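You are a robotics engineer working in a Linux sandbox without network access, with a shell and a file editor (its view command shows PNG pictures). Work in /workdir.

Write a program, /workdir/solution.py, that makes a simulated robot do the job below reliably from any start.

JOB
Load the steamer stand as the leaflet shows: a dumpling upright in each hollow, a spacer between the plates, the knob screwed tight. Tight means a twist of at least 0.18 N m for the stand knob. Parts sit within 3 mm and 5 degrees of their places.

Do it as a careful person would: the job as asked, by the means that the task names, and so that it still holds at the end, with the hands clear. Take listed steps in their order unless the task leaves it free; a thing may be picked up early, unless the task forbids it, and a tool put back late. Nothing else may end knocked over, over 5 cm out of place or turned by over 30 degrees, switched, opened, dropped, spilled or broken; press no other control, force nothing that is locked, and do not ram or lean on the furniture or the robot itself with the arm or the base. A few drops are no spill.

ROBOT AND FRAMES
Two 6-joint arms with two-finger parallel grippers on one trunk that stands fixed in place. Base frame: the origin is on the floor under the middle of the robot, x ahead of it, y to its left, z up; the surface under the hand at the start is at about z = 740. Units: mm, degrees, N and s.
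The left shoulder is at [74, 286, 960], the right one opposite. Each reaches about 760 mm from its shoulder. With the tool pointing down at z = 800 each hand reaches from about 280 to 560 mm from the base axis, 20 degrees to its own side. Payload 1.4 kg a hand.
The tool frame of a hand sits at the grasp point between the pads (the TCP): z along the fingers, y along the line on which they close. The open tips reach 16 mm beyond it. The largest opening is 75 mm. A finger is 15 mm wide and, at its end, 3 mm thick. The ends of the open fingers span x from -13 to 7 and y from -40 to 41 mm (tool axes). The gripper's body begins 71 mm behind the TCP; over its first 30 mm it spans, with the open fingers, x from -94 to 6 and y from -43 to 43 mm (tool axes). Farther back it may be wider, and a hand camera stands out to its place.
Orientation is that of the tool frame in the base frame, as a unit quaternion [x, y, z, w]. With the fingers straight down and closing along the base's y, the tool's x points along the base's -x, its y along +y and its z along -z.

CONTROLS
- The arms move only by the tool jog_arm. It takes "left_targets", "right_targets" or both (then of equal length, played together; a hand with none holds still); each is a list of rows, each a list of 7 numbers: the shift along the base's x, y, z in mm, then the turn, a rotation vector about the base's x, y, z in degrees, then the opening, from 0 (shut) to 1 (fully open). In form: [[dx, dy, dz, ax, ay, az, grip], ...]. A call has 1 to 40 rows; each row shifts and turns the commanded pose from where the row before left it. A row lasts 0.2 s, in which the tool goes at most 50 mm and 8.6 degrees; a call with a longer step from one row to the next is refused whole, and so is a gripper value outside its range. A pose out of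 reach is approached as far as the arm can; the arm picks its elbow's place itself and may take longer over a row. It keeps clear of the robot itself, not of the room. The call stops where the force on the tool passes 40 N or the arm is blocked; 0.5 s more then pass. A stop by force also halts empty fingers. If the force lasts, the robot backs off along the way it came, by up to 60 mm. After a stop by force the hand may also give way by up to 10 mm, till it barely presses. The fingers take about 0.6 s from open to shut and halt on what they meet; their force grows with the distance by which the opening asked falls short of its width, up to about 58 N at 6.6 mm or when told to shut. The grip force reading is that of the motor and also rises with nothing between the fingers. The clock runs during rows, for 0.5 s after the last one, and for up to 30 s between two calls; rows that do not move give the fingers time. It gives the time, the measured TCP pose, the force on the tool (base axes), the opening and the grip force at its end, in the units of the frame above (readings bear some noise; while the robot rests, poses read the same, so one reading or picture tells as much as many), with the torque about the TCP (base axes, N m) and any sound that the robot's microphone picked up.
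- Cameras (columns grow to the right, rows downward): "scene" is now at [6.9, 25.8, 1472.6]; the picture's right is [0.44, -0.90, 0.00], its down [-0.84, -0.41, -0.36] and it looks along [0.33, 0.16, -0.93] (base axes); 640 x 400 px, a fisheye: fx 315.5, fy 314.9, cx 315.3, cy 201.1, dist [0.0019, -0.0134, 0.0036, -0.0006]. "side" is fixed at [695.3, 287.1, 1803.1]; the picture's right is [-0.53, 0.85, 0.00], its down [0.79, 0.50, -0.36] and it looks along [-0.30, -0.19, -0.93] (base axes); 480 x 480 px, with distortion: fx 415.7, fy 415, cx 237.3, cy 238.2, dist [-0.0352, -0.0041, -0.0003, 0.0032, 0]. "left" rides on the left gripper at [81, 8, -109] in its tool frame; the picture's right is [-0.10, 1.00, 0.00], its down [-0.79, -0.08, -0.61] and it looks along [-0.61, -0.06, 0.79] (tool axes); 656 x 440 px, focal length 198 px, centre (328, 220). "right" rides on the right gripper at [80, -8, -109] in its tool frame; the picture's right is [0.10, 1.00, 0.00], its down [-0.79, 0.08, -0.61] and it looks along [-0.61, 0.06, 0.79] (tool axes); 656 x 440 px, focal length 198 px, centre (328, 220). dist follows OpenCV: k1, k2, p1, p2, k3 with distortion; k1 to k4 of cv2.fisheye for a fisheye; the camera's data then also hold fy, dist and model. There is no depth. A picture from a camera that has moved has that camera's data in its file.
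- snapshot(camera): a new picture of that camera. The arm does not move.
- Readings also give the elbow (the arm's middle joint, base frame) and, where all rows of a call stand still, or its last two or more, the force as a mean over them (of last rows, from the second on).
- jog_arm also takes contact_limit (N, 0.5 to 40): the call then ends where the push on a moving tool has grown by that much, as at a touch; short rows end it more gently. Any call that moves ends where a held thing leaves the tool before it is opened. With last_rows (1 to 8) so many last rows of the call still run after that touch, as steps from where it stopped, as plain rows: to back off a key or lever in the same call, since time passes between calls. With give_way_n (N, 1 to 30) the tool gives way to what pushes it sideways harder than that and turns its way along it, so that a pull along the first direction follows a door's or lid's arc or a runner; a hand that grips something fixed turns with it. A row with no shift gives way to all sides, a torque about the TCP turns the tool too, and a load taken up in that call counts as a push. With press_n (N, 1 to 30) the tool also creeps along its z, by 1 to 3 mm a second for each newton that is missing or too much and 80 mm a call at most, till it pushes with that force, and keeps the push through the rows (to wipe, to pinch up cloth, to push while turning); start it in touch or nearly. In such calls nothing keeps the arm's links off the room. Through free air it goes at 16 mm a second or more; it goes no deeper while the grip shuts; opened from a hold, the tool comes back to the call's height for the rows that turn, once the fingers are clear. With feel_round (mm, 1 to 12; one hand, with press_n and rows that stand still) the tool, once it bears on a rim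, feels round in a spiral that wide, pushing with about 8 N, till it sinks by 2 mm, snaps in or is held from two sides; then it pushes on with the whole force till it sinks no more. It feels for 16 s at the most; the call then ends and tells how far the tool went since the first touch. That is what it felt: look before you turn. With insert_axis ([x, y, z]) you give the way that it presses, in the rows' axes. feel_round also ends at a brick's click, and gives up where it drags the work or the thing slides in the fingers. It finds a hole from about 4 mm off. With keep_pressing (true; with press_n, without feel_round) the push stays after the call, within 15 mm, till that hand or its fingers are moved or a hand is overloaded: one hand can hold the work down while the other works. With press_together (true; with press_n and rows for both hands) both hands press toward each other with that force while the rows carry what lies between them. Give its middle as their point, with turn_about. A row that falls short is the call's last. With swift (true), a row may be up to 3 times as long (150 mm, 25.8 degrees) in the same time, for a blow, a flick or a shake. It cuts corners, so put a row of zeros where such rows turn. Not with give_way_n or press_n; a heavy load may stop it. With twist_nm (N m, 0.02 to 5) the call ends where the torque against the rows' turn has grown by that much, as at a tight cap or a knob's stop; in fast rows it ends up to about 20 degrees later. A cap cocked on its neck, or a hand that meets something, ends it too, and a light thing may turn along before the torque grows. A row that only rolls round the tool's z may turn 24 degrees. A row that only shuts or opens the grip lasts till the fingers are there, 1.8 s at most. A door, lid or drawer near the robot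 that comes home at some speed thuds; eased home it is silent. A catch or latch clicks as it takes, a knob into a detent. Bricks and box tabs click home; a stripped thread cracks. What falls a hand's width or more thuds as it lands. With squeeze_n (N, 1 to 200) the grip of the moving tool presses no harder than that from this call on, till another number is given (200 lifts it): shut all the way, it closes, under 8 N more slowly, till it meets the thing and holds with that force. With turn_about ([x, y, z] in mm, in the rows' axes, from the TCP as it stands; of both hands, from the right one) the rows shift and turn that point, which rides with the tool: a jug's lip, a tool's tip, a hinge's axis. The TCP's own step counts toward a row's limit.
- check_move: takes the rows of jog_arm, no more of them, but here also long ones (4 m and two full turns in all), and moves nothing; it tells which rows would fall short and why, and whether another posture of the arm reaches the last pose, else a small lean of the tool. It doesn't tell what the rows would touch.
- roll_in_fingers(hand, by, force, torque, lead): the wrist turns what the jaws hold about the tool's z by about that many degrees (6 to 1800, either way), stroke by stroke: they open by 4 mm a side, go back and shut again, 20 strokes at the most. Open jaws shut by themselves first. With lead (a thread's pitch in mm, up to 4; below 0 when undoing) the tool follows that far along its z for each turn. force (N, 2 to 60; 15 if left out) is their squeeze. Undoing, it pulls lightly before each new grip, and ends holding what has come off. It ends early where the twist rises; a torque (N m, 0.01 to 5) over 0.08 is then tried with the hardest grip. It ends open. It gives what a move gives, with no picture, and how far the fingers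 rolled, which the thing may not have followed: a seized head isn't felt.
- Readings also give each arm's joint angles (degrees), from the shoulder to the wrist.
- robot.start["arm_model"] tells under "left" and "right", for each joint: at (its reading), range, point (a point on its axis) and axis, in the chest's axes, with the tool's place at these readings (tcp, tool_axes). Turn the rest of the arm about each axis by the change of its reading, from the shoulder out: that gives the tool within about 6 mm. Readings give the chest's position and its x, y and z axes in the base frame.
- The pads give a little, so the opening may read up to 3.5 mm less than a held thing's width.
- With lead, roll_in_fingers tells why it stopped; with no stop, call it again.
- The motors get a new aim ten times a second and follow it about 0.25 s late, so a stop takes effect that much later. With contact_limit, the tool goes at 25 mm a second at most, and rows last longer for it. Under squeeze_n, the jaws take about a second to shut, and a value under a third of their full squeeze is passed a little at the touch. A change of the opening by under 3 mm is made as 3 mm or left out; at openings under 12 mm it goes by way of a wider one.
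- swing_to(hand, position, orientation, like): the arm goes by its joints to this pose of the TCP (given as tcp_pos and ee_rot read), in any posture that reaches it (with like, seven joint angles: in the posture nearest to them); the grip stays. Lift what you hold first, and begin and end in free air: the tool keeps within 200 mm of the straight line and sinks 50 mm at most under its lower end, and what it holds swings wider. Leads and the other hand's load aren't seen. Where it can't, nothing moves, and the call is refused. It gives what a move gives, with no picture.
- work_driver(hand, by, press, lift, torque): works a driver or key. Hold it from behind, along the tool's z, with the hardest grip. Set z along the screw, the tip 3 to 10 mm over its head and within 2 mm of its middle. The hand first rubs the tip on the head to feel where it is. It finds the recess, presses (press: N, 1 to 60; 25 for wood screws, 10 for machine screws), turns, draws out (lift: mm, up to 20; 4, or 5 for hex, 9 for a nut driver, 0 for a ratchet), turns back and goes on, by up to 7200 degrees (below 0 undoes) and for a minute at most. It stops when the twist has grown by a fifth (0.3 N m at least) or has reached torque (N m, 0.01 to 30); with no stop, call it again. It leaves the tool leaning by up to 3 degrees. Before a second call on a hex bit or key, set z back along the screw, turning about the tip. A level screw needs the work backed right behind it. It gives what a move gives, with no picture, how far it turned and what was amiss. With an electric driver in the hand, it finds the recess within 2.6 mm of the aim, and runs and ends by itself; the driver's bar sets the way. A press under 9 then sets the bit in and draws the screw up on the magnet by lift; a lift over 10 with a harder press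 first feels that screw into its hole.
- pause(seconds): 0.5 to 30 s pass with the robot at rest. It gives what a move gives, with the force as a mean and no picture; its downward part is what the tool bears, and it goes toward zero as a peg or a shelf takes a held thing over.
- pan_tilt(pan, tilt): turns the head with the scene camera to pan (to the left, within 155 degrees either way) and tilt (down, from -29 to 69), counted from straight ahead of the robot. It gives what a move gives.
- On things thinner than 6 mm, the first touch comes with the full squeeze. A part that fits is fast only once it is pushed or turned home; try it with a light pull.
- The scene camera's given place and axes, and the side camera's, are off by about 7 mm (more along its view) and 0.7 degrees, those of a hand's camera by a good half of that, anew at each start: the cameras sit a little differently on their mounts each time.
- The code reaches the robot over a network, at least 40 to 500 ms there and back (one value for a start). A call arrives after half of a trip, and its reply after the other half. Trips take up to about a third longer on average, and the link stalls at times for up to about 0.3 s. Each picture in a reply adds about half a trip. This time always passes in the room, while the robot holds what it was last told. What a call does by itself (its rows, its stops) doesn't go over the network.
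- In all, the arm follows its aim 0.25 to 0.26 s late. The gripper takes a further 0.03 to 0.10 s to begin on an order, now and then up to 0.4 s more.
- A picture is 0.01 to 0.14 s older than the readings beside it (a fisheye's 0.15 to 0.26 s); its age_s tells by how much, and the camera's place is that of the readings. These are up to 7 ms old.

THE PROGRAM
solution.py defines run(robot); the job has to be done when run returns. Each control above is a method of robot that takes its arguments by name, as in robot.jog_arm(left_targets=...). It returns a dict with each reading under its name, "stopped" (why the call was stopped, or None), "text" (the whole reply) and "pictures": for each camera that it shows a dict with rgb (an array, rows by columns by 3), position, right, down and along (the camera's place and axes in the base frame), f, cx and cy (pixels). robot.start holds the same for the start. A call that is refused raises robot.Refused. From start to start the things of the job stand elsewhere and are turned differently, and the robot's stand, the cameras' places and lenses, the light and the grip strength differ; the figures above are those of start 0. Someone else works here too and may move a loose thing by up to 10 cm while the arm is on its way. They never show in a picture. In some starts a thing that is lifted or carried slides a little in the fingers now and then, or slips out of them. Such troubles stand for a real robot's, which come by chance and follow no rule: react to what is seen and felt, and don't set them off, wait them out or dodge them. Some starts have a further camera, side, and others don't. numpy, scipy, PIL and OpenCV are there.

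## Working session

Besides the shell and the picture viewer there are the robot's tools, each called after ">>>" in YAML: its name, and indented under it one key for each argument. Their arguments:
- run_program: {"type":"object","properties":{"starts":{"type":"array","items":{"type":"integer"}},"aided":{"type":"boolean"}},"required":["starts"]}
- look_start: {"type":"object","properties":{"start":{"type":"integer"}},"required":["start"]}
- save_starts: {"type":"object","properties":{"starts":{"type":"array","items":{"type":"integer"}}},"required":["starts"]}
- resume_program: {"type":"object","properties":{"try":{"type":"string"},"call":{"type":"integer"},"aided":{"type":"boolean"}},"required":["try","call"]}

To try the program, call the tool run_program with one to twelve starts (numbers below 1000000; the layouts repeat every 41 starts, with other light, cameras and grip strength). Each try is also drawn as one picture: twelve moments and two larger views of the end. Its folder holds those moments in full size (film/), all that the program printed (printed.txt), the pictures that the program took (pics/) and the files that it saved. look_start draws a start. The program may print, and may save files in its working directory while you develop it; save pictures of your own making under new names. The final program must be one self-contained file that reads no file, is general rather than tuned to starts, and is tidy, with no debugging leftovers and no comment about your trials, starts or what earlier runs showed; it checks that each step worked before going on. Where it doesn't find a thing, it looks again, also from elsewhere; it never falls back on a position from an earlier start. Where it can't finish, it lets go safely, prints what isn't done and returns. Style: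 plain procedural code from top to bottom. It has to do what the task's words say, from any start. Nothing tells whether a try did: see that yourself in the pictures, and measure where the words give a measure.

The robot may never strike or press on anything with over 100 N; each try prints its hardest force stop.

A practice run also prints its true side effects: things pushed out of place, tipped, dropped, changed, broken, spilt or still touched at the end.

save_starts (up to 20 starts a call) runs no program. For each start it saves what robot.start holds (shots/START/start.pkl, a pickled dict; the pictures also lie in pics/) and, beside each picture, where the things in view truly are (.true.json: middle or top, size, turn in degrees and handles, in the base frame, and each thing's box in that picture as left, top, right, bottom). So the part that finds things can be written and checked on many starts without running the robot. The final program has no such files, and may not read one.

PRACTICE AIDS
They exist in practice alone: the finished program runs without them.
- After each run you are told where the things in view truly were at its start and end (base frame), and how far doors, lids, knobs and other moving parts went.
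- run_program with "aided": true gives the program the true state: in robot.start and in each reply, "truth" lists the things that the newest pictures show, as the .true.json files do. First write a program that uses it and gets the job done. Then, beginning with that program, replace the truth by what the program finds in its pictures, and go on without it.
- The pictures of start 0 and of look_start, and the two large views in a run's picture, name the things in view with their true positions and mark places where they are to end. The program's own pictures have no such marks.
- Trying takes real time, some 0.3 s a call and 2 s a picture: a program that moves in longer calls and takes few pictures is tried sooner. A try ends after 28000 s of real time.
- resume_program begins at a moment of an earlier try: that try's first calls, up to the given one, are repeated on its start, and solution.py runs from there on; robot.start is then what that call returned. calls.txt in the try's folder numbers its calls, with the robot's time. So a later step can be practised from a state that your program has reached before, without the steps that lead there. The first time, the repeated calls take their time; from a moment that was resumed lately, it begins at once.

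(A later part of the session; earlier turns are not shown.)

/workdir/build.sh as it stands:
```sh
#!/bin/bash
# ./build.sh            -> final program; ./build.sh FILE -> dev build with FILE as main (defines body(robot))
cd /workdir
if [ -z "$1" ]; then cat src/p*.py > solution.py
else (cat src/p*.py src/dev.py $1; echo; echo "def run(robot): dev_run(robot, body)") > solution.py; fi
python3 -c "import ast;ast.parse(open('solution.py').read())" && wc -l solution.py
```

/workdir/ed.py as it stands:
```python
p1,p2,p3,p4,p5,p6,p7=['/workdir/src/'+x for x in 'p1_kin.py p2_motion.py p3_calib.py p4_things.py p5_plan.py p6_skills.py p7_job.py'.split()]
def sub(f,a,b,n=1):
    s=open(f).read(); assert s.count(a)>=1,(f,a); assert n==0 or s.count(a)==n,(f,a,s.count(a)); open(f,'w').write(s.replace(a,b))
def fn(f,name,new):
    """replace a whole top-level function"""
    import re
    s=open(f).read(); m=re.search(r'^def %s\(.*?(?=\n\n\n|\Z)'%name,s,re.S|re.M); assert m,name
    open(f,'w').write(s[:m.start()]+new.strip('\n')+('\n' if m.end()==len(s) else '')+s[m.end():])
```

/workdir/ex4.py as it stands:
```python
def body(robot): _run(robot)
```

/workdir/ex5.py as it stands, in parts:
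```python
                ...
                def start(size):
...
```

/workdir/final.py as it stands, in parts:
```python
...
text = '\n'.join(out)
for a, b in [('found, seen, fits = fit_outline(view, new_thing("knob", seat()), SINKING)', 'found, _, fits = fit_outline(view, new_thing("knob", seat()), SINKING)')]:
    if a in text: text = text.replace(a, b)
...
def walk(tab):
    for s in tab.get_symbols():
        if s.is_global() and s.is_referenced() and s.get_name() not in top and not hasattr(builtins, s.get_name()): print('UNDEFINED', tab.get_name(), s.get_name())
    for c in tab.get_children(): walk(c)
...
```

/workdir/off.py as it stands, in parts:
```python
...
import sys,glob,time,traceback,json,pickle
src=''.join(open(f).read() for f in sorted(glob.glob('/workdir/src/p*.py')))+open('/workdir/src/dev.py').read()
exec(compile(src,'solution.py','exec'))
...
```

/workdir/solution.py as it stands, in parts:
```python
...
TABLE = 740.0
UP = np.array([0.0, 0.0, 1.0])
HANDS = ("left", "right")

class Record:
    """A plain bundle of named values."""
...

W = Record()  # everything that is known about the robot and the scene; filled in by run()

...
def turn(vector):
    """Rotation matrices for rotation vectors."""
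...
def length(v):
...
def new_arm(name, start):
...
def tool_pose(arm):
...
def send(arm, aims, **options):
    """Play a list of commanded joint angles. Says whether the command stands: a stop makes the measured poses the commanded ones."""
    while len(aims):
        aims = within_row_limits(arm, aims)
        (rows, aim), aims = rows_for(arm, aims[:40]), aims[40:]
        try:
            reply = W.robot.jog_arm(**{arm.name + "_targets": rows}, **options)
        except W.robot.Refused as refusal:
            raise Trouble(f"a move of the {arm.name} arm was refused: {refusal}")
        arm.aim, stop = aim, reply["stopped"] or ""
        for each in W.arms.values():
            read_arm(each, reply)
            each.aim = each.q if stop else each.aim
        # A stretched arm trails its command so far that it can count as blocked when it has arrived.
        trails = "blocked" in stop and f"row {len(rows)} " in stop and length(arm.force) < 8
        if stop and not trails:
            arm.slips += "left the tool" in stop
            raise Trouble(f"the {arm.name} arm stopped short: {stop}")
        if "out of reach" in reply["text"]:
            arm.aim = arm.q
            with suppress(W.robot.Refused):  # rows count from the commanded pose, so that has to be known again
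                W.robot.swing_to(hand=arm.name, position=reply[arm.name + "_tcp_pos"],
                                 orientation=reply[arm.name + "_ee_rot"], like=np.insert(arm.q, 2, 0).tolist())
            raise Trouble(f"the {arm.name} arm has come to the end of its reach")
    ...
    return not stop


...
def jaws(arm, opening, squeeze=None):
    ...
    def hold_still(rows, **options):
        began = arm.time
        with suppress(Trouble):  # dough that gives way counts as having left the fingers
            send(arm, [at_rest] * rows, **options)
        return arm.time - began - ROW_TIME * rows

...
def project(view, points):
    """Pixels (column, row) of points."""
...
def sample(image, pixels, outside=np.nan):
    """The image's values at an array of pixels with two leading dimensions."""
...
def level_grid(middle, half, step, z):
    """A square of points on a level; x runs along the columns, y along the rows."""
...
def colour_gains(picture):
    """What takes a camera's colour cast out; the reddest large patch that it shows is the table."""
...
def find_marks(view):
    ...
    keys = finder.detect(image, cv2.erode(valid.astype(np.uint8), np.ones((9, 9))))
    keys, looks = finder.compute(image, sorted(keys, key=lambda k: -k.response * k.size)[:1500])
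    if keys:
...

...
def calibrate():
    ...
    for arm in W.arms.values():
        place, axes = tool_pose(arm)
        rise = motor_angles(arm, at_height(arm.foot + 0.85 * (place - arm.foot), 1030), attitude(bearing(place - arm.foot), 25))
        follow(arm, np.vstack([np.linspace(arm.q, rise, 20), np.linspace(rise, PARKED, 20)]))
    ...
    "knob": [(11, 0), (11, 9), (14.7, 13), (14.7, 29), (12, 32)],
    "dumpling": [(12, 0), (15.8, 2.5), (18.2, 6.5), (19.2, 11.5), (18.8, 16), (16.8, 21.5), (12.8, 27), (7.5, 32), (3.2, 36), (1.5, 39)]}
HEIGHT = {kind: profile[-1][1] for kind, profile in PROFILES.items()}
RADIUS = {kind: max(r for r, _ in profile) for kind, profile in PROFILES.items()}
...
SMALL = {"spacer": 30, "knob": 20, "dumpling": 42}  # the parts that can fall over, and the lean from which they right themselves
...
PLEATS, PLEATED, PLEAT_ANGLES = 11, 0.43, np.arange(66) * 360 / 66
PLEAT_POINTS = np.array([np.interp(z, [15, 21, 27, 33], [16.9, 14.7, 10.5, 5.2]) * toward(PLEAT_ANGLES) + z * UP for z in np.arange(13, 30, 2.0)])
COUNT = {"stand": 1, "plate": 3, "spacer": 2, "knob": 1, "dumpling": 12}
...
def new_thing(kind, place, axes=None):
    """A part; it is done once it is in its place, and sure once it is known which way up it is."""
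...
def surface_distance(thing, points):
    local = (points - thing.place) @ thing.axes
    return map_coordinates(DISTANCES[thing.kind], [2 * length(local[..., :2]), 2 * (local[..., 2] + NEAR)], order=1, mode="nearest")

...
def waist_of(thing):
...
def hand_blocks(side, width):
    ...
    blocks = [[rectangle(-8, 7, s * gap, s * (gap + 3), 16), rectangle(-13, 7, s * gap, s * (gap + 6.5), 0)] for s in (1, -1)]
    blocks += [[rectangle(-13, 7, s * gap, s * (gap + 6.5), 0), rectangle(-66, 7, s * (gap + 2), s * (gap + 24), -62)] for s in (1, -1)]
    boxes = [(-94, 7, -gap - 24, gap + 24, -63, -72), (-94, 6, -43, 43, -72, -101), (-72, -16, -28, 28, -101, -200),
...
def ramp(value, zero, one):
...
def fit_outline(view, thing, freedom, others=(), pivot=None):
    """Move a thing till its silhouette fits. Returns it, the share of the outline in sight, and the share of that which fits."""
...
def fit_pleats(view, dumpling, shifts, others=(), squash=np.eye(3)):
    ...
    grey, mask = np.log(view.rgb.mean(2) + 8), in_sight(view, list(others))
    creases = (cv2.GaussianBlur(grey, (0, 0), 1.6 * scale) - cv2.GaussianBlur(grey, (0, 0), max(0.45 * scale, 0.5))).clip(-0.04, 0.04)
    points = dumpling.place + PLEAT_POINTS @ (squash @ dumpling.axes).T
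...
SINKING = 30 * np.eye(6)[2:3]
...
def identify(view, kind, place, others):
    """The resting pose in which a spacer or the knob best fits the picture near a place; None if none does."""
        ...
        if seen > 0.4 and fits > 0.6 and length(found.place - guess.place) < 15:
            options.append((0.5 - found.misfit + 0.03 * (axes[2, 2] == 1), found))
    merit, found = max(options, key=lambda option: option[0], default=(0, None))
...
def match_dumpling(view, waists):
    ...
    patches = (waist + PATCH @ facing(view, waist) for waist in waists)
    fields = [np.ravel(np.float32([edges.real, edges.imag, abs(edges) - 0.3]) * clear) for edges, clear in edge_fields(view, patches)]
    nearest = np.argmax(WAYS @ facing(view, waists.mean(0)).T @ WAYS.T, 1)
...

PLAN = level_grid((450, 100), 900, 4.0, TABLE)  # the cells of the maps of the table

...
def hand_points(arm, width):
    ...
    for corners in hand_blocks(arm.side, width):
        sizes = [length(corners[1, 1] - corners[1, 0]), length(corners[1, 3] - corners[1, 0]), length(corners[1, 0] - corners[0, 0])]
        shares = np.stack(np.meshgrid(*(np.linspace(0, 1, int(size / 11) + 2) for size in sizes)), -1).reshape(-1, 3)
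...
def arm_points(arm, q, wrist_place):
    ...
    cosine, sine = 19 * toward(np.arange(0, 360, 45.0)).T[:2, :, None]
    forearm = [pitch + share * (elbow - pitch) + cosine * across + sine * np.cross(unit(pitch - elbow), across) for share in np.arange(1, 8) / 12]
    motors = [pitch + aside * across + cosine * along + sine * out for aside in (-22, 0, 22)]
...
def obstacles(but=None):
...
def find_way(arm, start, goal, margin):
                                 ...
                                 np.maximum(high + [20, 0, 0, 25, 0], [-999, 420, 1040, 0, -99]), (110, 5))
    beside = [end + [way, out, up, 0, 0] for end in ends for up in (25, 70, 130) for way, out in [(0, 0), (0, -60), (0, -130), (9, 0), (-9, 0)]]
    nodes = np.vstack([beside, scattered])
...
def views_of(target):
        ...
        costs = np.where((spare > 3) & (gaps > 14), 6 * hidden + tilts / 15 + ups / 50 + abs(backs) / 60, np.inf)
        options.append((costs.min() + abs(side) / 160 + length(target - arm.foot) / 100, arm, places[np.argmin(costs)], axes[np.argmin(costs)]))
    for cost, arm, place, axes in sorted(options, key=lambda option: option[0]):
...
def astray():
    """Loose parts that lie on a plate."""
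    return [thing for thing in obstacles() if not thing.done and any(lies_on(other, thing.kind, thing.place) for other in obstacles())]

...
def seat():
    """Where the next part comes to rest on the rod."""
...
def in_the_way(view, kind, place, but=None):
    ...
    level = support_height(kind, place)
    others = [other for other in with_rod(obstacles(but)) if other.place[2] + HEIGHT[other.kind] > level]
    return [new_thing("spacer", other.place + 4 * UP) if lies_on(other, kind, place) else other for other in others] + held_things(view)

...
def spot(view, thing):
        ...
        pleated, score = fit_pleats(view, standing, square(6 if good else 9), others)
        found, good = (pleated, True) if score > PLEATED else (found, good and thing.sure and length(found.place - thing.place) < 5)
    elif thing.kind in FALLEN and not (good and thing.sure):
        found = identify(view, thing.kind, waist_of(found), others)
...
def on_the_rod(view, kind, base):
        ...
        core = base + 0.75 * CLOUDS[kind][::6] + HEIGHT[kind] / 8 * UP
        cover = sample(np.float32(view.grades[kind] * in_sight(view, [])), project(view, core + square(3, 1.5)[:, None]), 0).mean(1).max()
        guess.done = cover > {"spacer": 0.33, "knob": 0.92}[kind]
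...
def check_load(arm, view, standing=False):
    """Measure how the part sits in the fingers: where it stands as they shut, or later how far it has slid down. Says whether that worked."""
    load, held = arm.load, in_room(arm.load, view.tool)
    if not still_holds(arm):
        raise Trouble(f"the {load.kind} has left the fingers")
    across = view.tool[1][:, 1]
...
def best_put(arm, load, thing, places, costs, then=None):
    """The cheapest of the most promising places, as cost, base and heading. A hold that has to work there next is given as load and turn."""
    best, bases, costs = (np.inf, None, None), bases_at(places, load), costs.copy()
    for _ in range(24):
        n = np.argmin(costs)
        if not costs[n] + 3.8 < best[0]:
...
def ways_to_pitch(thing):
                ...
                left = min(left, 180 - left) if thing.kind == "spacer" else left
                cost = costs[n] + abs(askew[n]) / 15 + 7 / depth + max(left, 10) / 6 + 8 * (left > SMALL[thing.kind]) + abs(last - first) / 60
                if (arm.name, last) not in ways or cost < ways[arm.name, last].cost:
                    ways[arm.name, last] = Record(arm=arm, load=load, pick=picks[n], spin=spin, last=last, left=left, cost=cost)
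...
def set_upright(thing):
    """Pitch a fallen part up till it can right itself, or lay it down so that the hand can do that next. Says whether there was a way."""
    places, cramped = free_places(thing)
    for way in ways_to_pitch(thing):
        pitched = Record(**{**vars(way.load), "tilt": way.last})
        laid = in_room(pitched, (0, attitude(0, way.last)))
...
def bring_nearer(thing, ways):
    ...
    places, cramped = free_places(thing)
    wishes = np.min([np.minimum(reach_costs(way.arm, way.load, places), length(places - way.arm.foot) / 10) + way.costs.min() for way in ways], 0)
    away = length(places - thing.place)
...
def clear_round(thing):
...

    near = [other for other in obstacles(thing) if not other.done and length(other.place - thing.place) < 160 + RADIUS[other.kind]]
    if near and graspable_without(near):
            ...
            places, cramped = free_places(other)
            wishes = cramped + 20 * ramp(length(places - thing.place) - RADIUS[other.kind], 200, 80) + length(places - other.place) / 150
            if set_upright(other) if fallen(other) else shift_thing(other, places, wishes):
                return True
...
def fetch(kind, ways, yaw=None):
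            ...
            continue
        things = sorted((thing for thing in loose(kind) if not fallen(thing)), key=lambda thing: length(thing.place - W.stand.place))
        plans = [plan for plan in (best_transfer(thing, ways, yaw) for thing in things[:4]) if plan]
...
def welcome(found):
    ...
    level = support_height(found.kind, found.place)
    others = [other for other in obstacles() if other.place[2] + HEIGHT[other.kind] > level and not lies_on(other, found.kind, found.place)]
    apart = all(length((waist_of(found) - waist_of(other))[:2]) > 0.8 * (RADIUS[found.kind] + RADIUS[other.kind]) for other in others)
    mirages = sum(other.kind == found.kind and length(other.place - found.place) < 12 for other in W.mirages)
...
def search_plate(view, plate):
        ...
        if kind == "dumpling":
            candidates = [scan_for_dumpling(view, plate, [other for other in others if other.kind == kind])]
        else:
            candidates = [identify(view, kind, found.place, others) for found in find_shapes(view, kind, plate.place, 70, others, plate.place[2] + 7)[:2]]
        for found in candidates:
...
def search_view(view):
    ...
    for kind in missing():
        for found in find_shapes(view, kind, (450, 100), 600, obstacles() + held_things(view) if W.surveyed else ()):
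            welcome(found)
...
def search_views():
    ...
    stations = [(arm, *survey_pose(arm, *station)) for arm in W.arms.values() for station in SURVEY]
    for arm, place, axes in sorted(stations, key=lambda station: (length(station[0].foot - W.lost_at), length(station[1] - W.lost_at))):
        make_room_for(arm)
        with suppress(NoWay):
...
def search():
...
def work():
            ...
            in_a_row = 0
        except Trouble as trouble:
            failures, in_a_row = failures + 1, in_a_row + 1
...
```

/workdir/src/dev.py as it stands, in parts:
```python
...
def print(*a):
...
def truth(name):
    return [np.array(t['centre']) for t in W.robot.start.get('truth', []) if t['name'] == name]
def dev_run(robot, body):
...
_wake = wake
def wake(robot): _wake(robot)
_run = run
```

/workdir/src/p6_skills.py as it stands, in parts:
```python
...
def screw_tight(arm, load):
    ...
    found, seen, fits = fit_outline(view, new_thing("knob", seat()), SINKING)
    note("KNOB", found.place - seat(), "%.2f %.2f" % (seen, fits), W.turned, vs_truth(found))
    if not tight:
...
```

```bash
cd /workdir; cp solution.py /tmp/before.py; cat > wrap1.py <<'EOF'
from ed import *
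def brk(f, start, marker, opener):
    """break the line that starts with `start` before `marker`, aligned after the text `opener`"""
    L = open(f).read().split('\n'); idx = [i for i, l in enumerate(L) if l.strip().startswith(start)]
    assert len(idx) == 1, (start, idx); l = L[idx[0]]; k = l.index(marker); col = l.index(opener) + len(opener)
    L[idx[0]] = l[:k].rstrip() + '\n' + ' ' * col + l[k:]
    open(f, 'w').write('\n'.join(L))
sub(p2, '''"""Play a list of commanded joint angles. Says whether the command stands: a stop makes the measured poses the commanded ones."""''',
 '''"""Play a list of commanded joint angles.

    Says whether the command stands: a stop makes the measured poses the commanded ones.
    """''')
brk(p4, '"dumpling": [(12, 0)', '(12.8, 27)', '"dumpling": [')
brk(p4, 'PLEAT_POINTS =', 'for z in', 'np.array([')
brk(p4, 'return map_coordinates(', 'order=1', 'map_coordinates(')
brk(p4, 'blocks += [[rect', 'for s in', 'blocks += [')
brk(p4, 'creases = (', '- cv2.GaussianBlur(grey, (0, 0), max', 'creases = (')
brk(p4, 'fields = [np', 'for edges, clear', 'fields = [')
brk(p5, 'sizes = [length', 'length(corners[1, 0] - corners[0, 0])', 'sizes = [')
brk(p5, 'forearm = [pitch', 'for share in', 'forearm = [')
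brk(p5, 'beside = [end', 'for way, out', 'beside = [')
brk(p5, 'options.append((costs.min() + abs(side)', 'arm, places[', 'options.append((')
brk(p6, 'return [thing for thing in obstacles() if not thing.done and any(lies', 'if not thing.done', 'return [')
brk(p6, 'return [new_thing("spacer", other.place', 'for other in others', 'return [')
sub(p6, '''        found, good = (pleated, True) if score > PLEATED else (found, good and thing.sure and length(found.place - thing.place) < 5)
''', '''        unmoved = good and thing.sure and length(found.place - thing.place) < 5
        found, good = (pleated, True) if score > PLEATED else (found, unmoved)
''')
brk(p6, 'cover = sample(', 'project(view, core', 'cover = sample(')
sub(p6, '''"""Measure how the part sits in the fingers: where it stands as they shut, or later how far it has slid down. Says whether that worked."""''',
 '''"""Measure how the part sits in the fingers: where it stands as they shut, or later how far it has slid down.

    Says whether that worked.
    """''')
sub(p7, '''"""The cheapest of the most promising places, as cost, base and heading. A hold that has to work there next is given as load and turn."""''',
 '''"""The cheapest of the most promising places, as cost, base and heading.

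    A hold that has to work there next is given as load and turn.
    """''')
sub(p7, '''                cost = costs[n] + abs(askew[n]) / 15 + 7 / depth + max(left, 10) / 6 + 8 * (left > SMALL[thing.kind]) + abs(last - first) / 60
''', '''                cost = (costs[n] + abs(askew[n]) / 15 + 7 / depth + max(left, 10) / 6
                        + 8 * (left > SMALL[thing.kind]) + abs(last - first) / 60)
''')
sub(p7, '''"""Pitch a fallen part up till it can right itself, or lay it down so that the hand can do that next. Says whether there was a way."""''',
 '''"""Pitch a fallen part up till it can right itself, or lay it down so that the hand can do that next.

    Says whether there was a way.
    """''')
brk(p7, 'wishes = np.min([np.minimum(', 'for way in ways', 'np.min([')
brk(p7, 'near = [other for other in obstacles(thing)', 'if not other.done', 'near = [')
sub(p7, '''            wishes = cramped + 20 * ramp(length(places - thing.place) - RADIUS[other.kind], 200, 80) + length(places - other.place) / 150
''', '''            wishes = (cramped + 20 * ramp(length(places - thing.place) - RADIUS[other.kind], 200, 80)
                      + length(places - other.place) / 150)
''')
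brk(p7, 'things = sorted((thing for thing in loose', 'key=lambda', 'things = sorted(')
brk(p7, 'others = [other for other in obstacles() if other.place[2]', 'if other.place[2]', 'others = [')
brk(p7, 'apart = all(length((waist_of(found)', 'for other in others', 'apart = all(')
brk(p7, 'candidates = [identify(', 'for found in find_shapes', 'candidates = [')
sub(p7, '''    for arm, place, axes in sorted(stations, key=lambda station: (length(station[0].foot - W.lost_at), length(station[1] - W.lost_at))):
''', '''    stations.sort(key=lambda station: (length(station[0].foot - W.lost_at), length(station[1] - W.lost_at)))
    for arm, place, axes in stations:
''')
# named workspace
sub(p1, 'UP = np.array([0.0, 0.0, 1.0])\n', 'WORKSPACE = np.array([450.0, 100.0, TABLE])  # the middle of the area that is mapped and searched\nUP = np.array([0.0, 0.0, 1.0])\n')
sub(p4, 'level_grid((450, 100), 900', 'level_grid(WORKSPACE, 900')
sub(p7, 'kind, (450, 100), 600', 'kind, WORKSPACE, 600')
fn(p7, 'wake', '''
def wake(robot):
    """Begin with nothing known but the robot's own build."""
    vars(W).clear()
    vars(W).update(robot=robot, random=np.random.default_rng(0), arms={name: new_arm(name, robot.start) for name in HANDS},
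                   gains={camera: colour_gains(picture) for camera, picture in robot.start["pictures"].items()},
                   lean=np.zeros(3), fit=np.zeros(79), sightings={name: [] for name in HANDS},
                   map_places=np.zeros((0, 2)), map_looks=np.zeros((0, 128), np.float32), surveyed=False,
                   things=[], mirages=[], lost_at=WORKSPACE, stand=None, stand_moves=0, stand_lost=False,
                   gathered=False, turned=0.0, tight=False)
''')
sub(p3, '''        place, axes = tool_pose(arm)
        rise =''', '''        place = tool_pose(arm)[0]
        rise =''')
import re
s = open(p3).read(); m = re.search(r'^def rays\(.*?\n\n\n', s, re.S | re.M); open(p3, 'w').write(s[:m.start()] + s[m.end():])
open('src/dev.py', 'a').write(m.group(0))
sub(p6, 'found, seen, fits = fit_outline(view, new_thing("knob", seat()), SINKING)', 'found, _, fits = fit_outline(view, new_thing("knob", seat()), SINKING)')
sub(p6, '"%.2f %.2f" % (seen, fits), W.turned', '"%.2f" % fits, W.turned')
# numerical mishaps count as failed steps
sub(p1, '''W = Record()  # everything''', '''MISHAPS = (Trouble, ArithmeticError, LookupError, ValueError, cv2.error)  # a fit to a poor picture can fail, too
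W = Record()  # everything''')
sub(p7, 'except Trouble as trouble:', 'except MISHAPS as trouble:', 2)
sub(p7, '''            with suppress(Trouble):
                wind_down()''', '''            with suppress(*MISHAPS):
                wind_down()''')
EOF
PYTHONPATH=. python3 wrap1.py 2>&1 | tail; python3 final.py; python3 - <<'EOF'
import ast,difflib
def d(f):
    t=ast.parse(open(f).read())
    return ast.unparse(t).split('\n')
for l in difflib.unified_diff(d('/tmp/before.py'),d('/workdir/solution.py'),lineterm='',n=0):
    if not l.startswith('@@'): print(l[:170])
EOF
```

```text
unused top: ['_']
attrs never read: set()
2547 lines; longest 130 over 130: 0
--- 
+++ 
+WORKSPACE = np.array([450.0, 100.0, TABLE])
+MISHAPS = (Trouble, ArithmeticError, LookupError, ValueError, cv2.error)
-    """Play a list of commanded joint angles. Says whether the command stands: a stop makes the measured poses the commanded ones."""
+    """Play a list of commanded joint angles.
+
+    Says whether the command stands: a stop makes the measured poses the commanded ones.
+    """
-
-def rays(view, pixels):
-    """Directions in the table's frame through pixels."""
-    flat = (np.asarray(pixels, float) - view.centre) / view.focal
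-    if view.lens.get('model') == 'fisheye':
-        angles = np.linspace(0, 1.45, 300)
-        angle = np.interp(length(flat), fisheye_radius(view, angles), angles)
-        flat = unit(flat) * np.tan(angle)[..., None]
-    return unit(np.concatenate([flat, np.ones(flat.shape[:-1] + (1,))], -1)) @ view.axes.T
-        place, axes = tool_pose(arm)
+        place = tool_pose(arm)[0]
-PLAN = level_grid((450, 100), 900, 4.0, TABLE)
+PLAN = level_grid(WORKSPACE, 900, 4.0, TABLE)
-        found, good = (pleated, True) if score > PLEATED else (found, good and thing.sure and (length(found.place - thing.place) < 5))
+        unmoved = good and thing.sure and (length(found.place - thing.place) < 5)
+        found, good = (pleated, True) if score > PLEATED else (found, unmoved)
-    """Measure how the part sits in the fingers: where it stands as they shut, or later how far it has slid down. Says whether that worked."""
+    """Measure how the part sits in the fingers: where it stands as they shut, or later how far it has slid down.
+
+    Says whether that worked.
+    """
-    """The cheapest of the most promising places, as cost, base and heading. A hold that has to work there next is given as load and turn."""
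+    """The cheapest of the most promising places, as cost, base and heading.
+
+    A hold that has to work there next is given as load and turn.
+    """
-    """Pitch a fallen part up till it can right itself, or lay it down so that the hand can do that next. Says whether there was a way."""
+    """Pitch a fallen part up till it can right itself, or lay it down so that the hand can do that next.
+
+    Says whether there was a way.
+    """
-        for found in find_shapes(view, kind, (450, 100), 600, obstacles() + held_things(view) if W.surveyed else ()):
+        for found in find_shapes(view, kind, WORKSPACE, 600, obstacles() + held_things(view) if W.surveyed else ()):
-    for arm, place, axes in sorted(stations, key=lambda station: (length(station[0].foot - W.lost_at), length(station[1] - W.lost_at))):
+    stations.sort(key=lambda station: (length(station[0].foot - W.lost_at), length(station[1] - W.lost_at)))
+    for arm, place, axes in stations:
-        except Trouble as trouble:
+        except MISHAPS as trouble:
+    """Begin with nothing known but the robot's own build."""
-    vars(W).update(robot=robot, random=np.random.default_rng(0), arms={name: new_arm(name, robot.start) for name in HANDS}, gains={camera: colour_gains(picture) for came
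+    vars(W).update(robot=robot, random=np.random.default_rng(0), arms={name: new_arm(name, robot.start) for name in HANDS}, gains={camera: colour_gains(picture) for came
-    except Trouble as trouble:
+    except MISHAPS as trouble:
-            with suppress(Trouble):
+            with suppress(*MISHAPS):
```

```bash
cd /workdir; cp -r src bak/s061b; cp solution.py final_061.py; ./build.sh ex4.py
```

```text
2683 solution.py
```

>>> run_program:
  starts: [627,628,629,630,631,632,633,634,635,636]
  aided: true

```text
start 627: the program ran to its end; ended at 1351 s after 706 calls; force stops 0; side effects: none; picture: runs/061_start627/film.png
truly, at the start (base frame, mm): steamer stand middle [487.0, 166.0, 824.0], turned -63.0 degrees; steamer plate middle [346.0, 365.0, 754.0], turned -90.0 degrees; rice dumpling middle [321.0, -25.0, 764.0], turned -95.0 degrees; rice dumpling middle [316.0, -93.0, 764.0], turned -58.0 degrees; rice dumpling middle [310.0, -161.0, 764.0], turned -21.0 degrees; rice dumpling middle [305.0, -229.0, 764.0], turned 16.0 degrees; brass spacer middle [634.0, 38.0, 752.0], turned -92.0 degrees; steamer plate middle [399.0, 606.0, 754.0], turned -65.0 degrees; rice dumpling middle [389.0, -31.0, 764.0], turned -58.0 degrees; rice dumpling middle [384.0, -99.0, 764.0], turned -21.0 degrees; rice dumpling middle [378.0, -166.0, 764.0], turned 16.0 degrees; rice dumpling middle [373.0, -234.0, 764.0], turned 53.0 degrees; brass spacer middle [563.0, -22.0, 752.0], turned -85.0 degrees; steamer plate middle [558.0, 405.0, 754.0], turned -52.0 degrees; rice dumpling middle [457.0, -36.0, 764.0], turned -21.0 degrees; rice dumpling middle [451.0, -104.0, 764.0], turned 16.0 degrees
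truly, at the end (base frame, mm): steamer stand middle [335.0, 128.0, 824.0], turned -77.0 degrees; steamer plate middle [335.0, 128.0, 776.0], turned -33.0 degrees; rice dumpling middle [324.0, 175.0, 785.0], turned 14.0 degrees; rice dumpling middle [345.0, 78.0, 785.0], turned -59.0 degrees; rice dumpling middle [286.0, 117.0, 837.0], turned 108.0 degrees; rice dumpling middle [286.0, 121.0, 889.0], turned 24.0 degrees; brass spacer middle [335.0, 128.0, 854.0], turned -97.0 degrees; steamer plate middle [335.0, 128.0, 880.0], turned -125.0 degrees; rice dumpling middle [287.0, 117.0, 785.0], turned 11.0 degrees; rice dumpling middle [384.0, 139.0, 785.0], turned 18.0 degrees; rice dumpling middle [342.0, 79.0, 837.0], turned -45.0 degrees; rice dumpling middle [325.0, 177.0, 889.0], turned 61.0 degrees; brass spacer middle [334.0, 129.0, 802.0], turned -56.0 degrees; steamer plate middle [335.0, 128.0, 828.0], turned -34.0 degrees; rice dumpling middle [385.0, 137.0, 837.0], turned -2.0 degrees; rice dumpling middle [324.0, 176.0, 837.0], turned -25.0 degrees
[704 1344s] The steamer stand is loaded and its knob is tight.
real 1229 cpu 138

start 628: the program ran to its end; ended at 1452 s after 759 calls; force stops 0; side effects: none; picture: runs/061_start628/film.png
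truly, at the start (base frame, mm): steamer stand middle [578.0, 107.0, 824.0], turned -16.0 degrees; steamer plate middle [384.0, 249.0, 754.0], turned -90.0 degrees; rice dumpling middle [329.0, -93.0, 764.0], turned -88.0 degrees; rice dumpling middle [332.0, -161.0, 764.0], turned -51.0 degrees; rice dumpling middle [335.0, -229.0, 764.0], turned -14.0 degrees; rice dumpling middle [337.0, -297.0, 764.0], turned 23.0 degrees; brass spacer middle [610.0, -41.0, 752.0], turned -137.0 degrees; steamer plate middle [401.0, 468.0, 754.0], turned -71.0 degrees; rice dumpling middle [397.0, -91.0, 764.0], turned -51.0 degrees; rice dumpling middle [400.0, -158.0, 764.0], turned -14.0 degrees; rice dumpling middle [403.0, -226.0, 764.0], turned 23.0 degrees; rice dumpling middle [405.0, -294.0, 764.0], turned 60.0 degrees; brass spacer middle [595.0, -144.0, 752.0], turned -116.0 degrees; steamer plate middle [568.0, 365.0, 754.0], turned -50.0 degrees; rice dumpling middle [465.0, -88.0, 764.0], turned -14.0 degrees; rice dumpling middle [468.0, -156.0, 764.0], turned 23.0 degrees
truly, at the end (base frame, mm): steamer stand middle [349.0, 73.0, 824.0], turned -36.0 degrees; steamer plate middle [349.0, 73.0, 776.0], turned -129.0 degrees; rice dumpling middle [397.0, 80.0, 837.0], turned 30.0 degrees; rice dumpling middle [345.0, 121.0, 785.0], turned 69.0 degrees; rice dumpling middle [344.0, 122.0, 837.0], turned 135.0 degrees; rice dumpling middle [299.0, 70.0, 889.0], turned 62.0 degrees; brass spacer middle [348.0, 73.0, 854.0], turned -117.0 degrees; steamer plate middle [349.0, 73.0, 880.0], turned -130.0 degrees; rice dumpling middle [400.0, 80.0, 785.0], turned -91.0 degrees; rice dumpling middle [300.0, 67.0, 785.0], turned 93.0 degrees; rice dumpling middle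 [301.0, 66.0, 837.0], turned 162.0 degrees; rice dumpling middle [398.0, 78.0, 889.0], turned 29.0 degrees; brass spacer middle [349.0, 74.0, 802.0], turned -85.0 degrees; steamer plate middle [349.0, 72.0, 828.0], turned -129.0 degrees; rice dumpling middle [345.0, 124.0, 889.0], turned 14.0 degrees; rice dumpling middle [354.0, 22.0, 785.0], turned -27.0 degrees
[56 137s] Trying again: the left arm stopped short: stopped in row 4 (left hand): the held thing left the tool; the comm
[118 252s] Trying again: the left arm stopped short: stopped in row 7 (left hand): the held thing left the tool; the com
[757 1444s] The steamer stand is loaded and its knob is tight.
real 1362 cpu 151

start 629: the program ran to its end; ended at 1223 s after 611 calls; force stops 0; side effects: none; picture: runs/061_start629/film.png
truly, at the start (base frame, mm): steamer stand middle [606.0, 183.0, 824.0], turned -116.0 degrees; steamer plate middle [446.0, 365.0, 754.0], turned -90.0 degrees; rice dumpling middle [414.0, -33.0, 764.0], turned -96.0 degrees; rice dumpling middle [407.0, -101.0, 764.0], turned -59.0 degrees; rice dumpling middle [400.0, -169.0, 764.0], turned -22.0 degrees; rice dumpling middle [393.0, -236.0, 764.0], turned 15.0 degrees; brass spacer middle [575.0, 42.0, 752.0], turned -100.0 degrees; steamer plate middle [446.0, 565.0, 754.0], turned -70.0 degrees; rice dumpling middle [482.0, -41.0, 764.0], turned -59.0 degrees; rice dumpling middle [475.0, -108.0, 764.0], turned -22.0 degrees; rice dumpling middle [467.0, -176.0, 764.0], turned 15.0 degrees; rice dumpling middle [460.0, -244.0, 764.0], turned 52.0 degrees; brass spacer middle [697.0, 22.0, 752.0], turned -54.0 degrees; steamer plate middle [620.0, 462.0, 754.0], turned -52.0 degrees; rice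 dumpling middle [550.0, -48.0, 764.0], turned -22.0 degrees; rice dumpling middle [542.0, -116.0, 764.0], turned 15.0 degrees
truly, at the end (base frame, mm): steamer stand middle [400.0, 167.0, 824.0], turned -124.0 degrees; steamer plate middle [400.0, 166.0, 776.0], turned -112.0 degrees; rice dumpling middle [447.0, 186.0, 785.0], turned -56.0 degrees; rice dumpling middle [356.0, 147.0, 785.0], turned -9.0 degrees; rice dumpling middle [379.0, 210.0, 837.0], turned -21.0 degrees; rice dumpling middle [353.0, 146.0, 889.0], turned 35.0 degrees; brass spacer middle [400.0, 166.0, 854.0], turned -121.0 degrees; steamer plate middle [400.0, 166.0, 880.0], turned -112.0 degrees; rice dumpling middle [381.0, 210.0, 785.0], turned -79.0 degrees; rice dumpling middle [419.0, 118.0, 785.0], turned 46.0 degrees; rice dumpling middle [352.0, 146.0, 837.0], turned 35.0 degrees; rice dumpling middle [378.0, 211.0, 889.0], turned 0.0 degrees; brass spacer middle [400.0, 166.0, 802.0], turned -78.0 degrees; steamer plate middle [399.0, 166.0, 828.0], turned -111.0 degrees; rice dumpling middle [446.0, 186.0, 889.0], turned 8.0 degrees; rice dumpling middle [446.0, 184.0, 837.0], turned -56.0 degrees
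[76 170s] Trying again: the left arm stopped short: stopped in row 14 (left hand): the held thing left the tool; the com
[585 1084s] Trying again: no way for the left arm to [423. 411. 811.].
[588 1098s] Trying again: no way for the left arm to [423. 411. 811.].
[591 1113s] Trying again: no way for the left arm to [423. 411. 811.].
[594 1127s] Trying again: no way for the left arm to [423. 411. 811.].
[597 1142s] Trying again: no way for the left arm to [423. 411. 811.].
[600 1158s] Trying again: no way for the left arm to [423. 411. 811.].
[603 1174s] Trying again: no way for the left arm to [423. 411. 811.].
[606 1190s] Trying again: no way for the left arm to [423. 411. 811.].
[609 1205s] Giving up: no way for the left arm to [423. 411. 811.]. Not done: 1 x knob, tightening the knob.
real 1051 cpu 233

start 630: the program ran to its end; ended at 1363 s after 739 calls; force stops 0; side effects: none; picture: runs/061_start630/film.png
truly, at the start (base frame, mm): steamer stand middle [522.0, 154.0, 824.0], turned -97.0 degrees; steamer plate middle [414.0, 344.0, 754.0], turned -90.0 degrees; rice dumpling middle [335.0, 6.0, 764.0], turned -86.0 degrees; rice dumpling middle [340.0, -61.0, 764.0], turned -49.0 degrees; rice dumpling middle [345.0, -129.0, 764.0], turned -12.0 degrees; rice dumpling middle [350.0, -197.0, 764.0], turned 25.0 degrees; brass spacer middle [667.0, 9.0, 752.0], turned 166.0 degrees; steamer plate middle [429.0, 603.0, 754.0], turned -69.0 degrees; rice dumpling middle [402.0, 11.0, 764.0], turned -49.0 degrees; rice dumpling middle [407.0, -56.0, 764.0], turned -12.0 degrees; rice dumpling middle [413.0, -124.0, 764.0], turned 25.0 degrees; rice dumpling middle [418.0, -192.0, 764.0], turned 62.0 degrees; brass spacer middle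 [561.0, 11.0, 752.0], turned -69.0 degrees; steamer plate middle [598.0, 494.0, 754.0], turned -49.0 degrees; rice dumpling middle [470.0, 17.0, 764.0], turned -12.0 degrees; rice dumpling middle [475.0, -51.0, 764.0], turned 25.0 degrees
truly, at the end (base frame, mm): steamer stand middle [367.0, 152.0, 824.0], turned -112.0 degrees; steamer plate middle [367.0, 152.0, 776.0], turned 62.0 degrees; rice dumpling middle [351.0, 201.0, 785.0], turned 43.0 degrees; rice dumpling middle [383.0, 103.0, 785.0], turned -54.0 degrees; rice dumpling middle [417.0, 165.0, 837.0], turned 6.0 degrees; rice dumpling middle [319.0, 139.0, 889.0], turned 42.0 degrees; brass spacer middle [366.0, 152.0, 802.0], turned -177.0 degrees; steamer plate middle [367.0, 151.0, 880.0], turned -119.0 degrees; rice dumpling middle [318.0, 138.0, 785.0], turned -100.0 degrees; rice dumpling middle [416.0, 166.0, 785.0], turned -73.0 degrees; rice dumpling middle [351.0, 199.0, 837.0], turned 22.0 degrees; rice dumpling middle [415.0, 166.0, 889.0], turned 130.0 degrees; brass spacer middle [366.0, 151.0, 854.0], turned -87.0 degrees; steamer plate middle [367.0, 152.0, 828.0], turned -119.0 degrees; rice dumpling middle [354.0, 198.0, 889.0], turned -44.0 degrees; rice dumpling middle [319.0, 139.0, 837.0], turned 53.0 degrees
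[737 1356s] The steamer stand is loaded and its knob is tight.
real 1307 cpu 148

start 631: the program ran to its end; ended at 1430 s after 758 calls; force stops 0; side effects: none; picture: runs/061_start631/film.png
truly, at the start (base frame, mm): steamer stand middle [528.0, 138.0, 824.0], turned -106.0 degrees; steamer plate middle [396.0, 315.0, 754.0], turned -90.0 degrees; rice dumpling middle [342.0, -45.0, 764.0], turned -89.0 degrees; rice dumpling middle [343.0, -113.0, 764.0], turned -52.0 degrees; rice dumpling middle [344.0, -181.0, 764.0], turned -15.0 degrees; rice dumpling middle [344.0, -249.0, 764.0], turned 22.0 degrees; brass spacer middle [659.0, -40.0, 752.0], turned -108.0 degrees; steamer plate middle [438.0, 572.0, 754.0], turned -52.0 degrees; rice dumpling middle [410.0, -45.0, 764.0], turned -52.0 degrees; rice dumpling middle [411.0, -113.0, 764.0], turned -15.0 degrees; rice dumpling middle [412.0, -181.0, 764.0], turned 22.0 degrees; rice dumpling middle [412.0, -249.0, 764.0], turned 59.0 degrees; brass spacer middle [572.0, -118.0, 752.0], turned -66.0 degrees; steamer plate middle [587.0, 385.0, 754.0], turned -50.0 degrees; rice dumpling middle [478.0, -44.0, 764.0], turned -15.0 degrees; rice dumpling middle [479.0, -112.0, 764.0], turned 22.0 degrees
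truly, at the end (base frame, mm): steamer stand middle [372.0, 103.0, 824.0], turned -119.0 degrees; steamer plate middle [372.0, 103.0, 776.0], turned -35.0 degrees; rice dumpling middle [362.0, 151.0, 785.0], turned 4.0 degrees; rice dumpling middle [383.0, 53.0, 785.0], turned -114.0 degrees; rice dumpling middle [323.0, 92.0, 837.0], turned 121.0 degrees; rice dumpling middle [363.0, 156.0, 890.0], turned 30.0 degrees; brass spacer middle [373.0, 103.0, 802.0], turned -140.0 degrees; steamer plate middle [371.0, 103.0, 880.0], turned -126.0 degrees; rice dumpling middle [322.0, 96.0, 785.0], turned 15.0 degrees; rice dumpling middle [421.0, 111.0, 785.0], turned -159.0 degrees; rice dumpling middle [380.0, 55.0, 837.0], turned -63.0 degrees; rice dumpling middle [419.0, 111.0, 889.0], turned 22.0 degrees; brass spacer middle [372.0, 104.0, 854.0], turned -37.0 degrees; steamer plate middle [372.0, 103.0, 828.0], turned -35.0 degrees; rice dumpling middle [320.0, 96.0, 889.0], turned 4.0 degrees; rice dumpling middle [365.0, 151.0, 837.0], turned 2.0 degrees
[545 1011s] Trying again: the knob is not where it was.
[756 1423s] The steamer stand is loaded and its knob is tight.
real 1289 cpu 126

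start 632: the program ran to its end; ended at 1833 s after 820 calls; force stops 0; side effects: none; picture: runs/061_start632/film.png
truly, at the start (base frame, mm): steamer stand middle [475.0, 164.0, 824.0], turned -132.0 degrees; steamer plate middle [291.0, 359.0, 754.0], turned -90.0 degrees; rice dumpling middle [265.0, -10.0, 764.0], turned -96.0 degrees; rice dumpling middle [258.0, -78.0, 764.0], turned -59.0 degrees; rice dumpling middle [250.0, -146.0, 764.0], turned -22.0 degrees; rice dumpling middle [243.0, -213.0, 764.0], turned 15.0 degrees; brass spacer middle [507.0, 36.0, 752.0], turned -76.0 degrees; steamer plate middle [304.0, 577.0, 754.0], turned -75.0 degrees; rice dumpling middle [332.0, -18.0, 764.0], turned -59.0 degrees; rice dumpling middle [325.0, -85.0, 764.0], turned -22.0 degrees; rice dumpling middle [318.0, -153.0, 764.0], turned 15.0 degrees; rice dumpling middle [311.0, -220.0, 764.0], turned 52.0 degrees; brass spacer middle [614.0, -37.0, 752.0], turned -88.0 degrees; steamer plate middle [497.0, 412.0, 754.0], turned -43.0 degrees; rice dumpling middle [400.0, -25.0, 764.0], turned -22.0 degrees; rice dumpling middle [393.0, -92.0, 764.0], turned 15.0 degrees
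truly, at the end (base frame, mm): steamer stand middle [326.0, 139.0, 824.0], turned -144.0 degrees; steamer plate middle [326.0, 139.0, 776.0], turned -33.0 degrees; rice dumpling middle [375.0, 150.0, 837.0], turned -68.0 degrees; rice dumpling middle [375.0, 151.0, 785.0], turned 17.0 degrees; rice dumpling middle [316.0, 186.0, 837.0], turned 6.0 degrees; rice dumpling middle [335.0, 87.0, 889.0], turned -88.0 degrees; steamer plate middle [326.0, 138.0, 880.0], turned -34.0 degrees; rice dumpling middle [315.0, 189.0, 785.0], turned 48.0 degrees; rice dumpling middle [277.0, 128.0, 785.0], turned -54.0 degrees; rice dumpling middle [336.0, 90.0, 837.0], turned 33.0 degrees; rice dumpling middle [279.0, 128.0, 889.0], turned 48.0 degrees; brass spacer middle [326.0, 139.0, 854.0], turned 45.0 degrees; steamer plate middle [326.0, 139.0, 828.0], turned -123.0 degrees; rice dumpling middle [318.0, 188.0, 889.0], turned -86.0 degrees; rice dumpling middle [338.0, 91.0, 785.0], turned -34.0 degrees; rice dumpling middle [278.0, 128.0, 837.0], turned -150.0 degrees
[154 355s] Trying again: the dumpling is not where it was.
[175 401s] Trying again: the right arm stopped short: stopped in row 8 (right hand): the held thing left the tool; the c
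[403 865s] Trying again: the right arm stopped short: stopped in row 8 (right hand): the held thing left the tool; the c
[510 1099s] Trying again: the left arm stopped short: stopped in row 8 (left hand): the held thing left the tool; the co
[818 1825s] The steamer stand is loaded and its knob is tight.
real 1539 cpu 168

start 633: the program ran to its end; ended at 1090 s after 566 calls; force stops 0; side effects: none; picture: runs/061_start633/film.png
truly, at the start (base frame, mm): steamer stand middle [497.0, 171.0, 824.0], turned 48.0 degrees; steamer plate middle [399.0, 363.0, 754.0], turned -89.0 degrees; rice dumpling middle [352.0, 11.0, 764.0], turned -90.0 degrees; rice dumpling middle [351.0, -57.0, 764.0], turned -53.0 degrees; rice dumpling middle [351.0, -125.0, 764.0], turned -16.0 degrees; rice dumpling middle [351.0, -193.0, 764.0], turned 21.0 degrees; brass spacer middle [616.0, 102.0, 752.0], turned -100.0 degrees; steamer plate middle [418.0, 591.0, 754.0], turned -83.0 degrees; rice dumpling middle [420.0, 11.0, 764.0], turned -53.0 degrees; rice dumpling middle [419.0, -57.0, 764.0], turned -16.0 degrees; rice dumpling middle [419.0, -125.0, 764.0], turned 21.0 degrees; rice dumpling middle [419.0, -193.0, 764.0], turned 58.0 degrees; brass spacer middle [646.0, 48.0, 752.0], turned -121.0 degrees; steamer plate middle [568.0, 465.0, 754.0], turned -50.0 degrees; rice dumpling middle [488.0, 11.0, 764.0], turned -16.0 degrees; rice dumpling middle [487.0, -57.0, 764.0], turned 21.0 degrees
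truly, at the end (base frame, mm): steamer stand middle [366.0, 159.0, 824.0], turned 45.0 degrees; steamer plate middle [366.0, 159.0, 776.0], turned 65.0 degrees; rice dumpling middle [348.0, 205.0, 785.0], turned 30.0 degrees; rice dumpling middle [385.0, 112.0, 785.0], turned -56.0 degrees; rice dumpling middle [412.0, 177.0, 837.0], turned 3.0 degrees; rice dumpling middle [319.0, 142.0, 889.0], turned 50.0 degrees; brass spacer middle [366.0, 158.0, 802.0], turned -88.0 degrees; steamer plate middle [366.0, 159.0, 880.0], turned -114.0 degrees; rice dumpling middle [319.0, 143.0, 785.0], turned -103.0 degrees; rice dumpling middle [412.0, 176.0, 785.0], turned -87.0 degrees; rice dumpling middle [318.0, 141.0, 837.0], turned 31.0 degrees; rice dumpling middle [349.0, 205.0, 889.0], turned 108.0 degrees; brass spacer middle [366.0, 159.0, 854.0], turned -122.0 degrees; steamer plate middle [366.0, 159.0, 828.0], turned -114.0 degrees; rice dumpling middle [384.0, 112.0, 837.0], turned 89.0 degrees; rice dumpling middle [347.0, 206.0, 837.0], turned -8.0 degrees
[539 1024s] Trying again: the right arm stopped short: stopped in row 5 (right hand): the held thing left the tool; the 
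[557 1062s] Trying again: neither arm can take the knob.
[558 1066s] Trying again: neither arm can take the knob.
[559 1069s] Trying again: neither arm can take the knob.
[560 1071s] Trying again: neither arm can take the knob.
[561 1074s] Trying again: neither arm can take the knob.
[562 1076s] Trying again: neither arm can take the knob.
[563 1079s] Trying again: neither arm can take the knob.
[564 1081s] Giving up: neither arm can take the knob. Not done: 1 x knob, tightening the knob.
real 878 cpu 137

start 634: the program ran to its end; ended at 1301 s after 691 calls; force stops 0; side effects: none; picture: runs/061_start634/film.png
truly, at the start (base frame, mm): steamer stand middle [502.0, 147.0, 824.0], turned -83.0 degrees; steamer plate middle [396.0, 315.0, 754.0], turned -90.0 degrees; rice dumpling middle [345.0, 10.0, 764.0], turned -90.0 degrees; rice dumpling middle [345.0, -58.0, 764.0], turned -53.0 degrees; rice dumpling middle [345.0, -126.0, 764.0], turned -16.0 degrees; rice dumpling middle [344.0, -194.0, 764.0], turned 21.0 degrees; brass spacer middle [619.0, 29.0, 752.0], turned -126.0 degrees; steamer plate middle [396.0, 515.0, 754.0], turned -70.0 degrees; rice dumpling middle [413.0, 10.0, 764.0], turned -53.0 degrees; rice dumpling middle [413.0, -58.0, 764.0], turned -16.0 degrees; rice dumpling middle [413.0, -126.0, 764.0], turned 21.0 degrees; rice dumpling middle [412.0, -194.0, 764.0], turned 58.0 degrees; brass spacer middle [565.0, -110.0, 752.0], turned 96.0 degrees; steamer plate middle [609.0, 412.0, 754.0], turned -55.0 degrees; rice dumpling middle [481.0, 9.0, 764.0], turned -16.0 degrees; rice dumpling middle [481.0, -59.0, 764.0], turned 21.0 degrees
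truly, at the end (base frame, mm): steamer stand middle [350.0, 136.0, 824.0], turned -95.0 degrees; steamer plate middle [349.0, 136.0, 776.0], turned 149.0 degrees; rice dumpling middle [397.0, 147.0, 837.0], turned -71.0 degrees; rice dumpling middle [399.0, 147.0, 785.0], turned -54.0 degrees; rice dumpling middle [302.0, 124.0, 785.0], turned 93.0 degrees; rice dumpling middle [302.0, 126.0, 889.0], turned 38.0 degrees; brass spacer middle [349.0, 136.0, 854.0], turned -129.0 degrees; steamer plate middle [349.0, 135.0, 880.0], turned -122.0 degrees; rice dumpling middle [362.0, 86.0, 785.0], turned -25.0 degrees; rice dumpling middle [336.0, 182.0, 785.0], turned -18.0 degrees; rice dumpling middle [302.0, 123.0, 837.0], turned 160.0 degrees; rice dumpling middle [397.0, 148.0, 889.0], turned 116.0 degrees; brass spacer middle [350.0, 136.0, 802.0], turned 116.0 degrees; steamer plate middle [349.0, 135.0, 828.0], turned -122.0 degrees; rice dumpling middle [338.0, 183.0, 889.0], turned -61.0 degrees; rice dumpling middle [337.0, 184.0, 837.0], turned -21.0 degrees
[689 1294s] The steamer stand is loaded and its knob is tight.
real 1240 cpu 138

start 635: the program ran to its end; ended at 1341 s after 721 calls; force stops 0; side effects: none; picture: runs/061_start635/film.png
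truly, at the start (base frame, mm): steamer stand middle [420.0, 32.0, 824.0], turned -87.0 degrees; steamer plate middle [337.0, 239.0, 754.0], turned -93.0 degrees; rice dumpling middle [309.0, -128.0, 764.0], turned -92.0 degrees; rice dumpling middle [307.0, -196.0, 764.0], turned -55.0 degrees; rice dumpling middle [304.0, -264.0, 764.0], turned -18.0 degrees; rice dumpling middle [301.0, -332.0, 764.0], turned 19.0 degrees; brass spacer middle [525.0, 0.0, 752.0], turned 82.0 degrees; steamer plate middle [407.0, 525.0, 754.0], turned -32.0 degrees; rice dumpling middle [377.0, -131.0, 764.0], turned -55.0 degrees; rice dumpling middle [374.0, -199.0, 764.0], turned -18.0 degrees; rice dumpling middle [371.0, -267.0, 764.0], turned 19.0 degrees; rice dumpling middle [369.0, -335.0, 764.0], turned 56.0 degrees; brass spacer middle [581.0, -48.0, 752.0], turned -56.0 degrees; steamer plate middle [518.0, 365.0, 754.0], turned -50.0 degrees; rice dumpling middle [445.0, -134.0, 764.0], turned -18.0 degrees; rice dumpling middle [442.0, -202.0, 764.0], turned 19.0 degrees
truly, at the end (base frame, mm): steamer stand middle [316.0, 40.0, 824.0], turned -99.0 degrees; steamer plate middle [315.0, 40.0, 776.0], turned 135.0 degrees; rice dumpling middle [313.0, -11.0, 889.0], turned -103.0 degrees; rice dumpling middle [365.0, 41.0, 785.0], turned -46.0 degrees; rice dumpling middle [366.0, 40.0, 837.0], turned 1.0 degrees; rice dumpling middle [365.0, 36.0, 889.0], turned 117.0 degrees; brass spacer middle [315.0, 39.0, 802.0], turned 62.0 degrees; steamer plate middle [316.0, 39.0, 880.0], turned -136.0 degrees; rice dumpling middle [318.0, -11.0, 785.0], turned -165.0 degrees; rice dumpling middle [317.0, 89.0, 785.0], turned 82.0 degrees; rice dumpling middle [318.0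, 88.0, 837.0], turned 67.0 degrees; rice dumpling middle [315.0, -12.0, 837.0], turned 85.0 degrees; brass spacer middle [316.0, 40.0, 854.0], turned -36.0 degrees; steamer plate middle [316.0, 39.0, 828.0], turned -136.0 degrees; rice dumpling middle [316.0, 88.0, 889.0], turned 30.0 degrees; rice dumpling middle [267.0, 40.0, 785.0], turned 119.0 degrees
[500 902s] Trying again: the right arm stopped short: stopped in row 8 (right hand): the held thing left the tool; the c
[719 1333s] The steamer stand is loaded and its knob is tight.
real 1307 cpu 153

start 636: the program ran to its end; ended at 1447 s after 722 calls; force stops 0; side effects: none; picture: runs/061_start636/film.png
truly, at the start (base frame, mm): steamer stand middle [431.0, 165.0, 824.0], turned -85.0 degrees; steamer plate middle [341.0, 364.0, 754.0], turned -90.0 degrees; rice dumpling middle [307.0, 22.0, 764.0], turned -94.0 degrees; rice dumpling middle [302.0, -46.0, 764.0], turned -57.0 degrees; rice dumpling middle [297.0, -114.0, 764.0], turned -20.0 degrees; rice dumpling middle [292.0, -182.0, 764.0], turned 17.0 degrees; brass spacer middle [673.0, 114.0, 752.0], turned -91.0 degrees; steamer plate middle [358.0, 597.0, 754.0], turned -63.0 degrees; rice dumpling middle [375.0, 17.0, 764.0], turned -57.0 degrees; rice dumpling middle [370.0, -51.0, 764.0], turned -20.0 degrees; rice dumpling middle [365.0, -119.0, 764.0], turned 17.0 degrees; rice dumpling middle [360.0, -187.0, 764.0], turned 54.0 degrees; brass spacer middle [524.0, 41.0, 752.0], turned -60.0 degrees; steamer plate middle [563.0, 505.0, 754.0], turned -53.0 degrees; rice dumpling middle [442.0, 12.0, 764.0], turned -20.0 degrees; rice dumpling middle [438.0, -56.0, 764.0], turned 17.0 degrees
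truly, at the end (base frame, mm): steamer stand middle [371.0, 163.0, 824.0], turned -84.0 degrees; steamer plate middle [371.0, 163.0, 776.0], turned -23.0 degrees; rice dumpling middle [324.0, 145.0, 785.0], turned -153.0 degrees; rice dumpling middle [390.0, 116.0, 785.0], turned -47.0 degrees; rice dumpling middle [419.0, 180.0, 837.0], turned -50.0 degrees; rice dumpling middle [323.0, 146.0, 889.0], turned 35.0 degrees; brass spacer middle [371.0, 164.0, 802.0], turned -107.0 degrees; steamer plate middle [371.0, 163.0, 880.0], turned -115.0 degrees; rice dumpling middle [353.0, 208.0, 785.0], turned 73.0 degrees; rice dumpling middle [418.0, 181.0, 785.0], turned -39.0 degrees; rice dumpling middle [326.0, 146.0, 837.0], turned 69.0 degrees; rice dumpling middle [417.0, 180.0, 889.0], turned 132.0 degrees; brass spacer middle [372.0, 163.0, 854.0], turned -86.0 degrees; steamer plate middle [372.0, 163.0, 828.0], turned -114.0 degrees; rice dumpling middle [355.0, 209.0, 889.0], turned -51.0 degrees; rice dumpling middle [353.0, 208.0, 837.0], turned -130.0 degrees
[719 1434s] The steamer stand is loaded and its knob is tight.
real 1295 cpu 134
```

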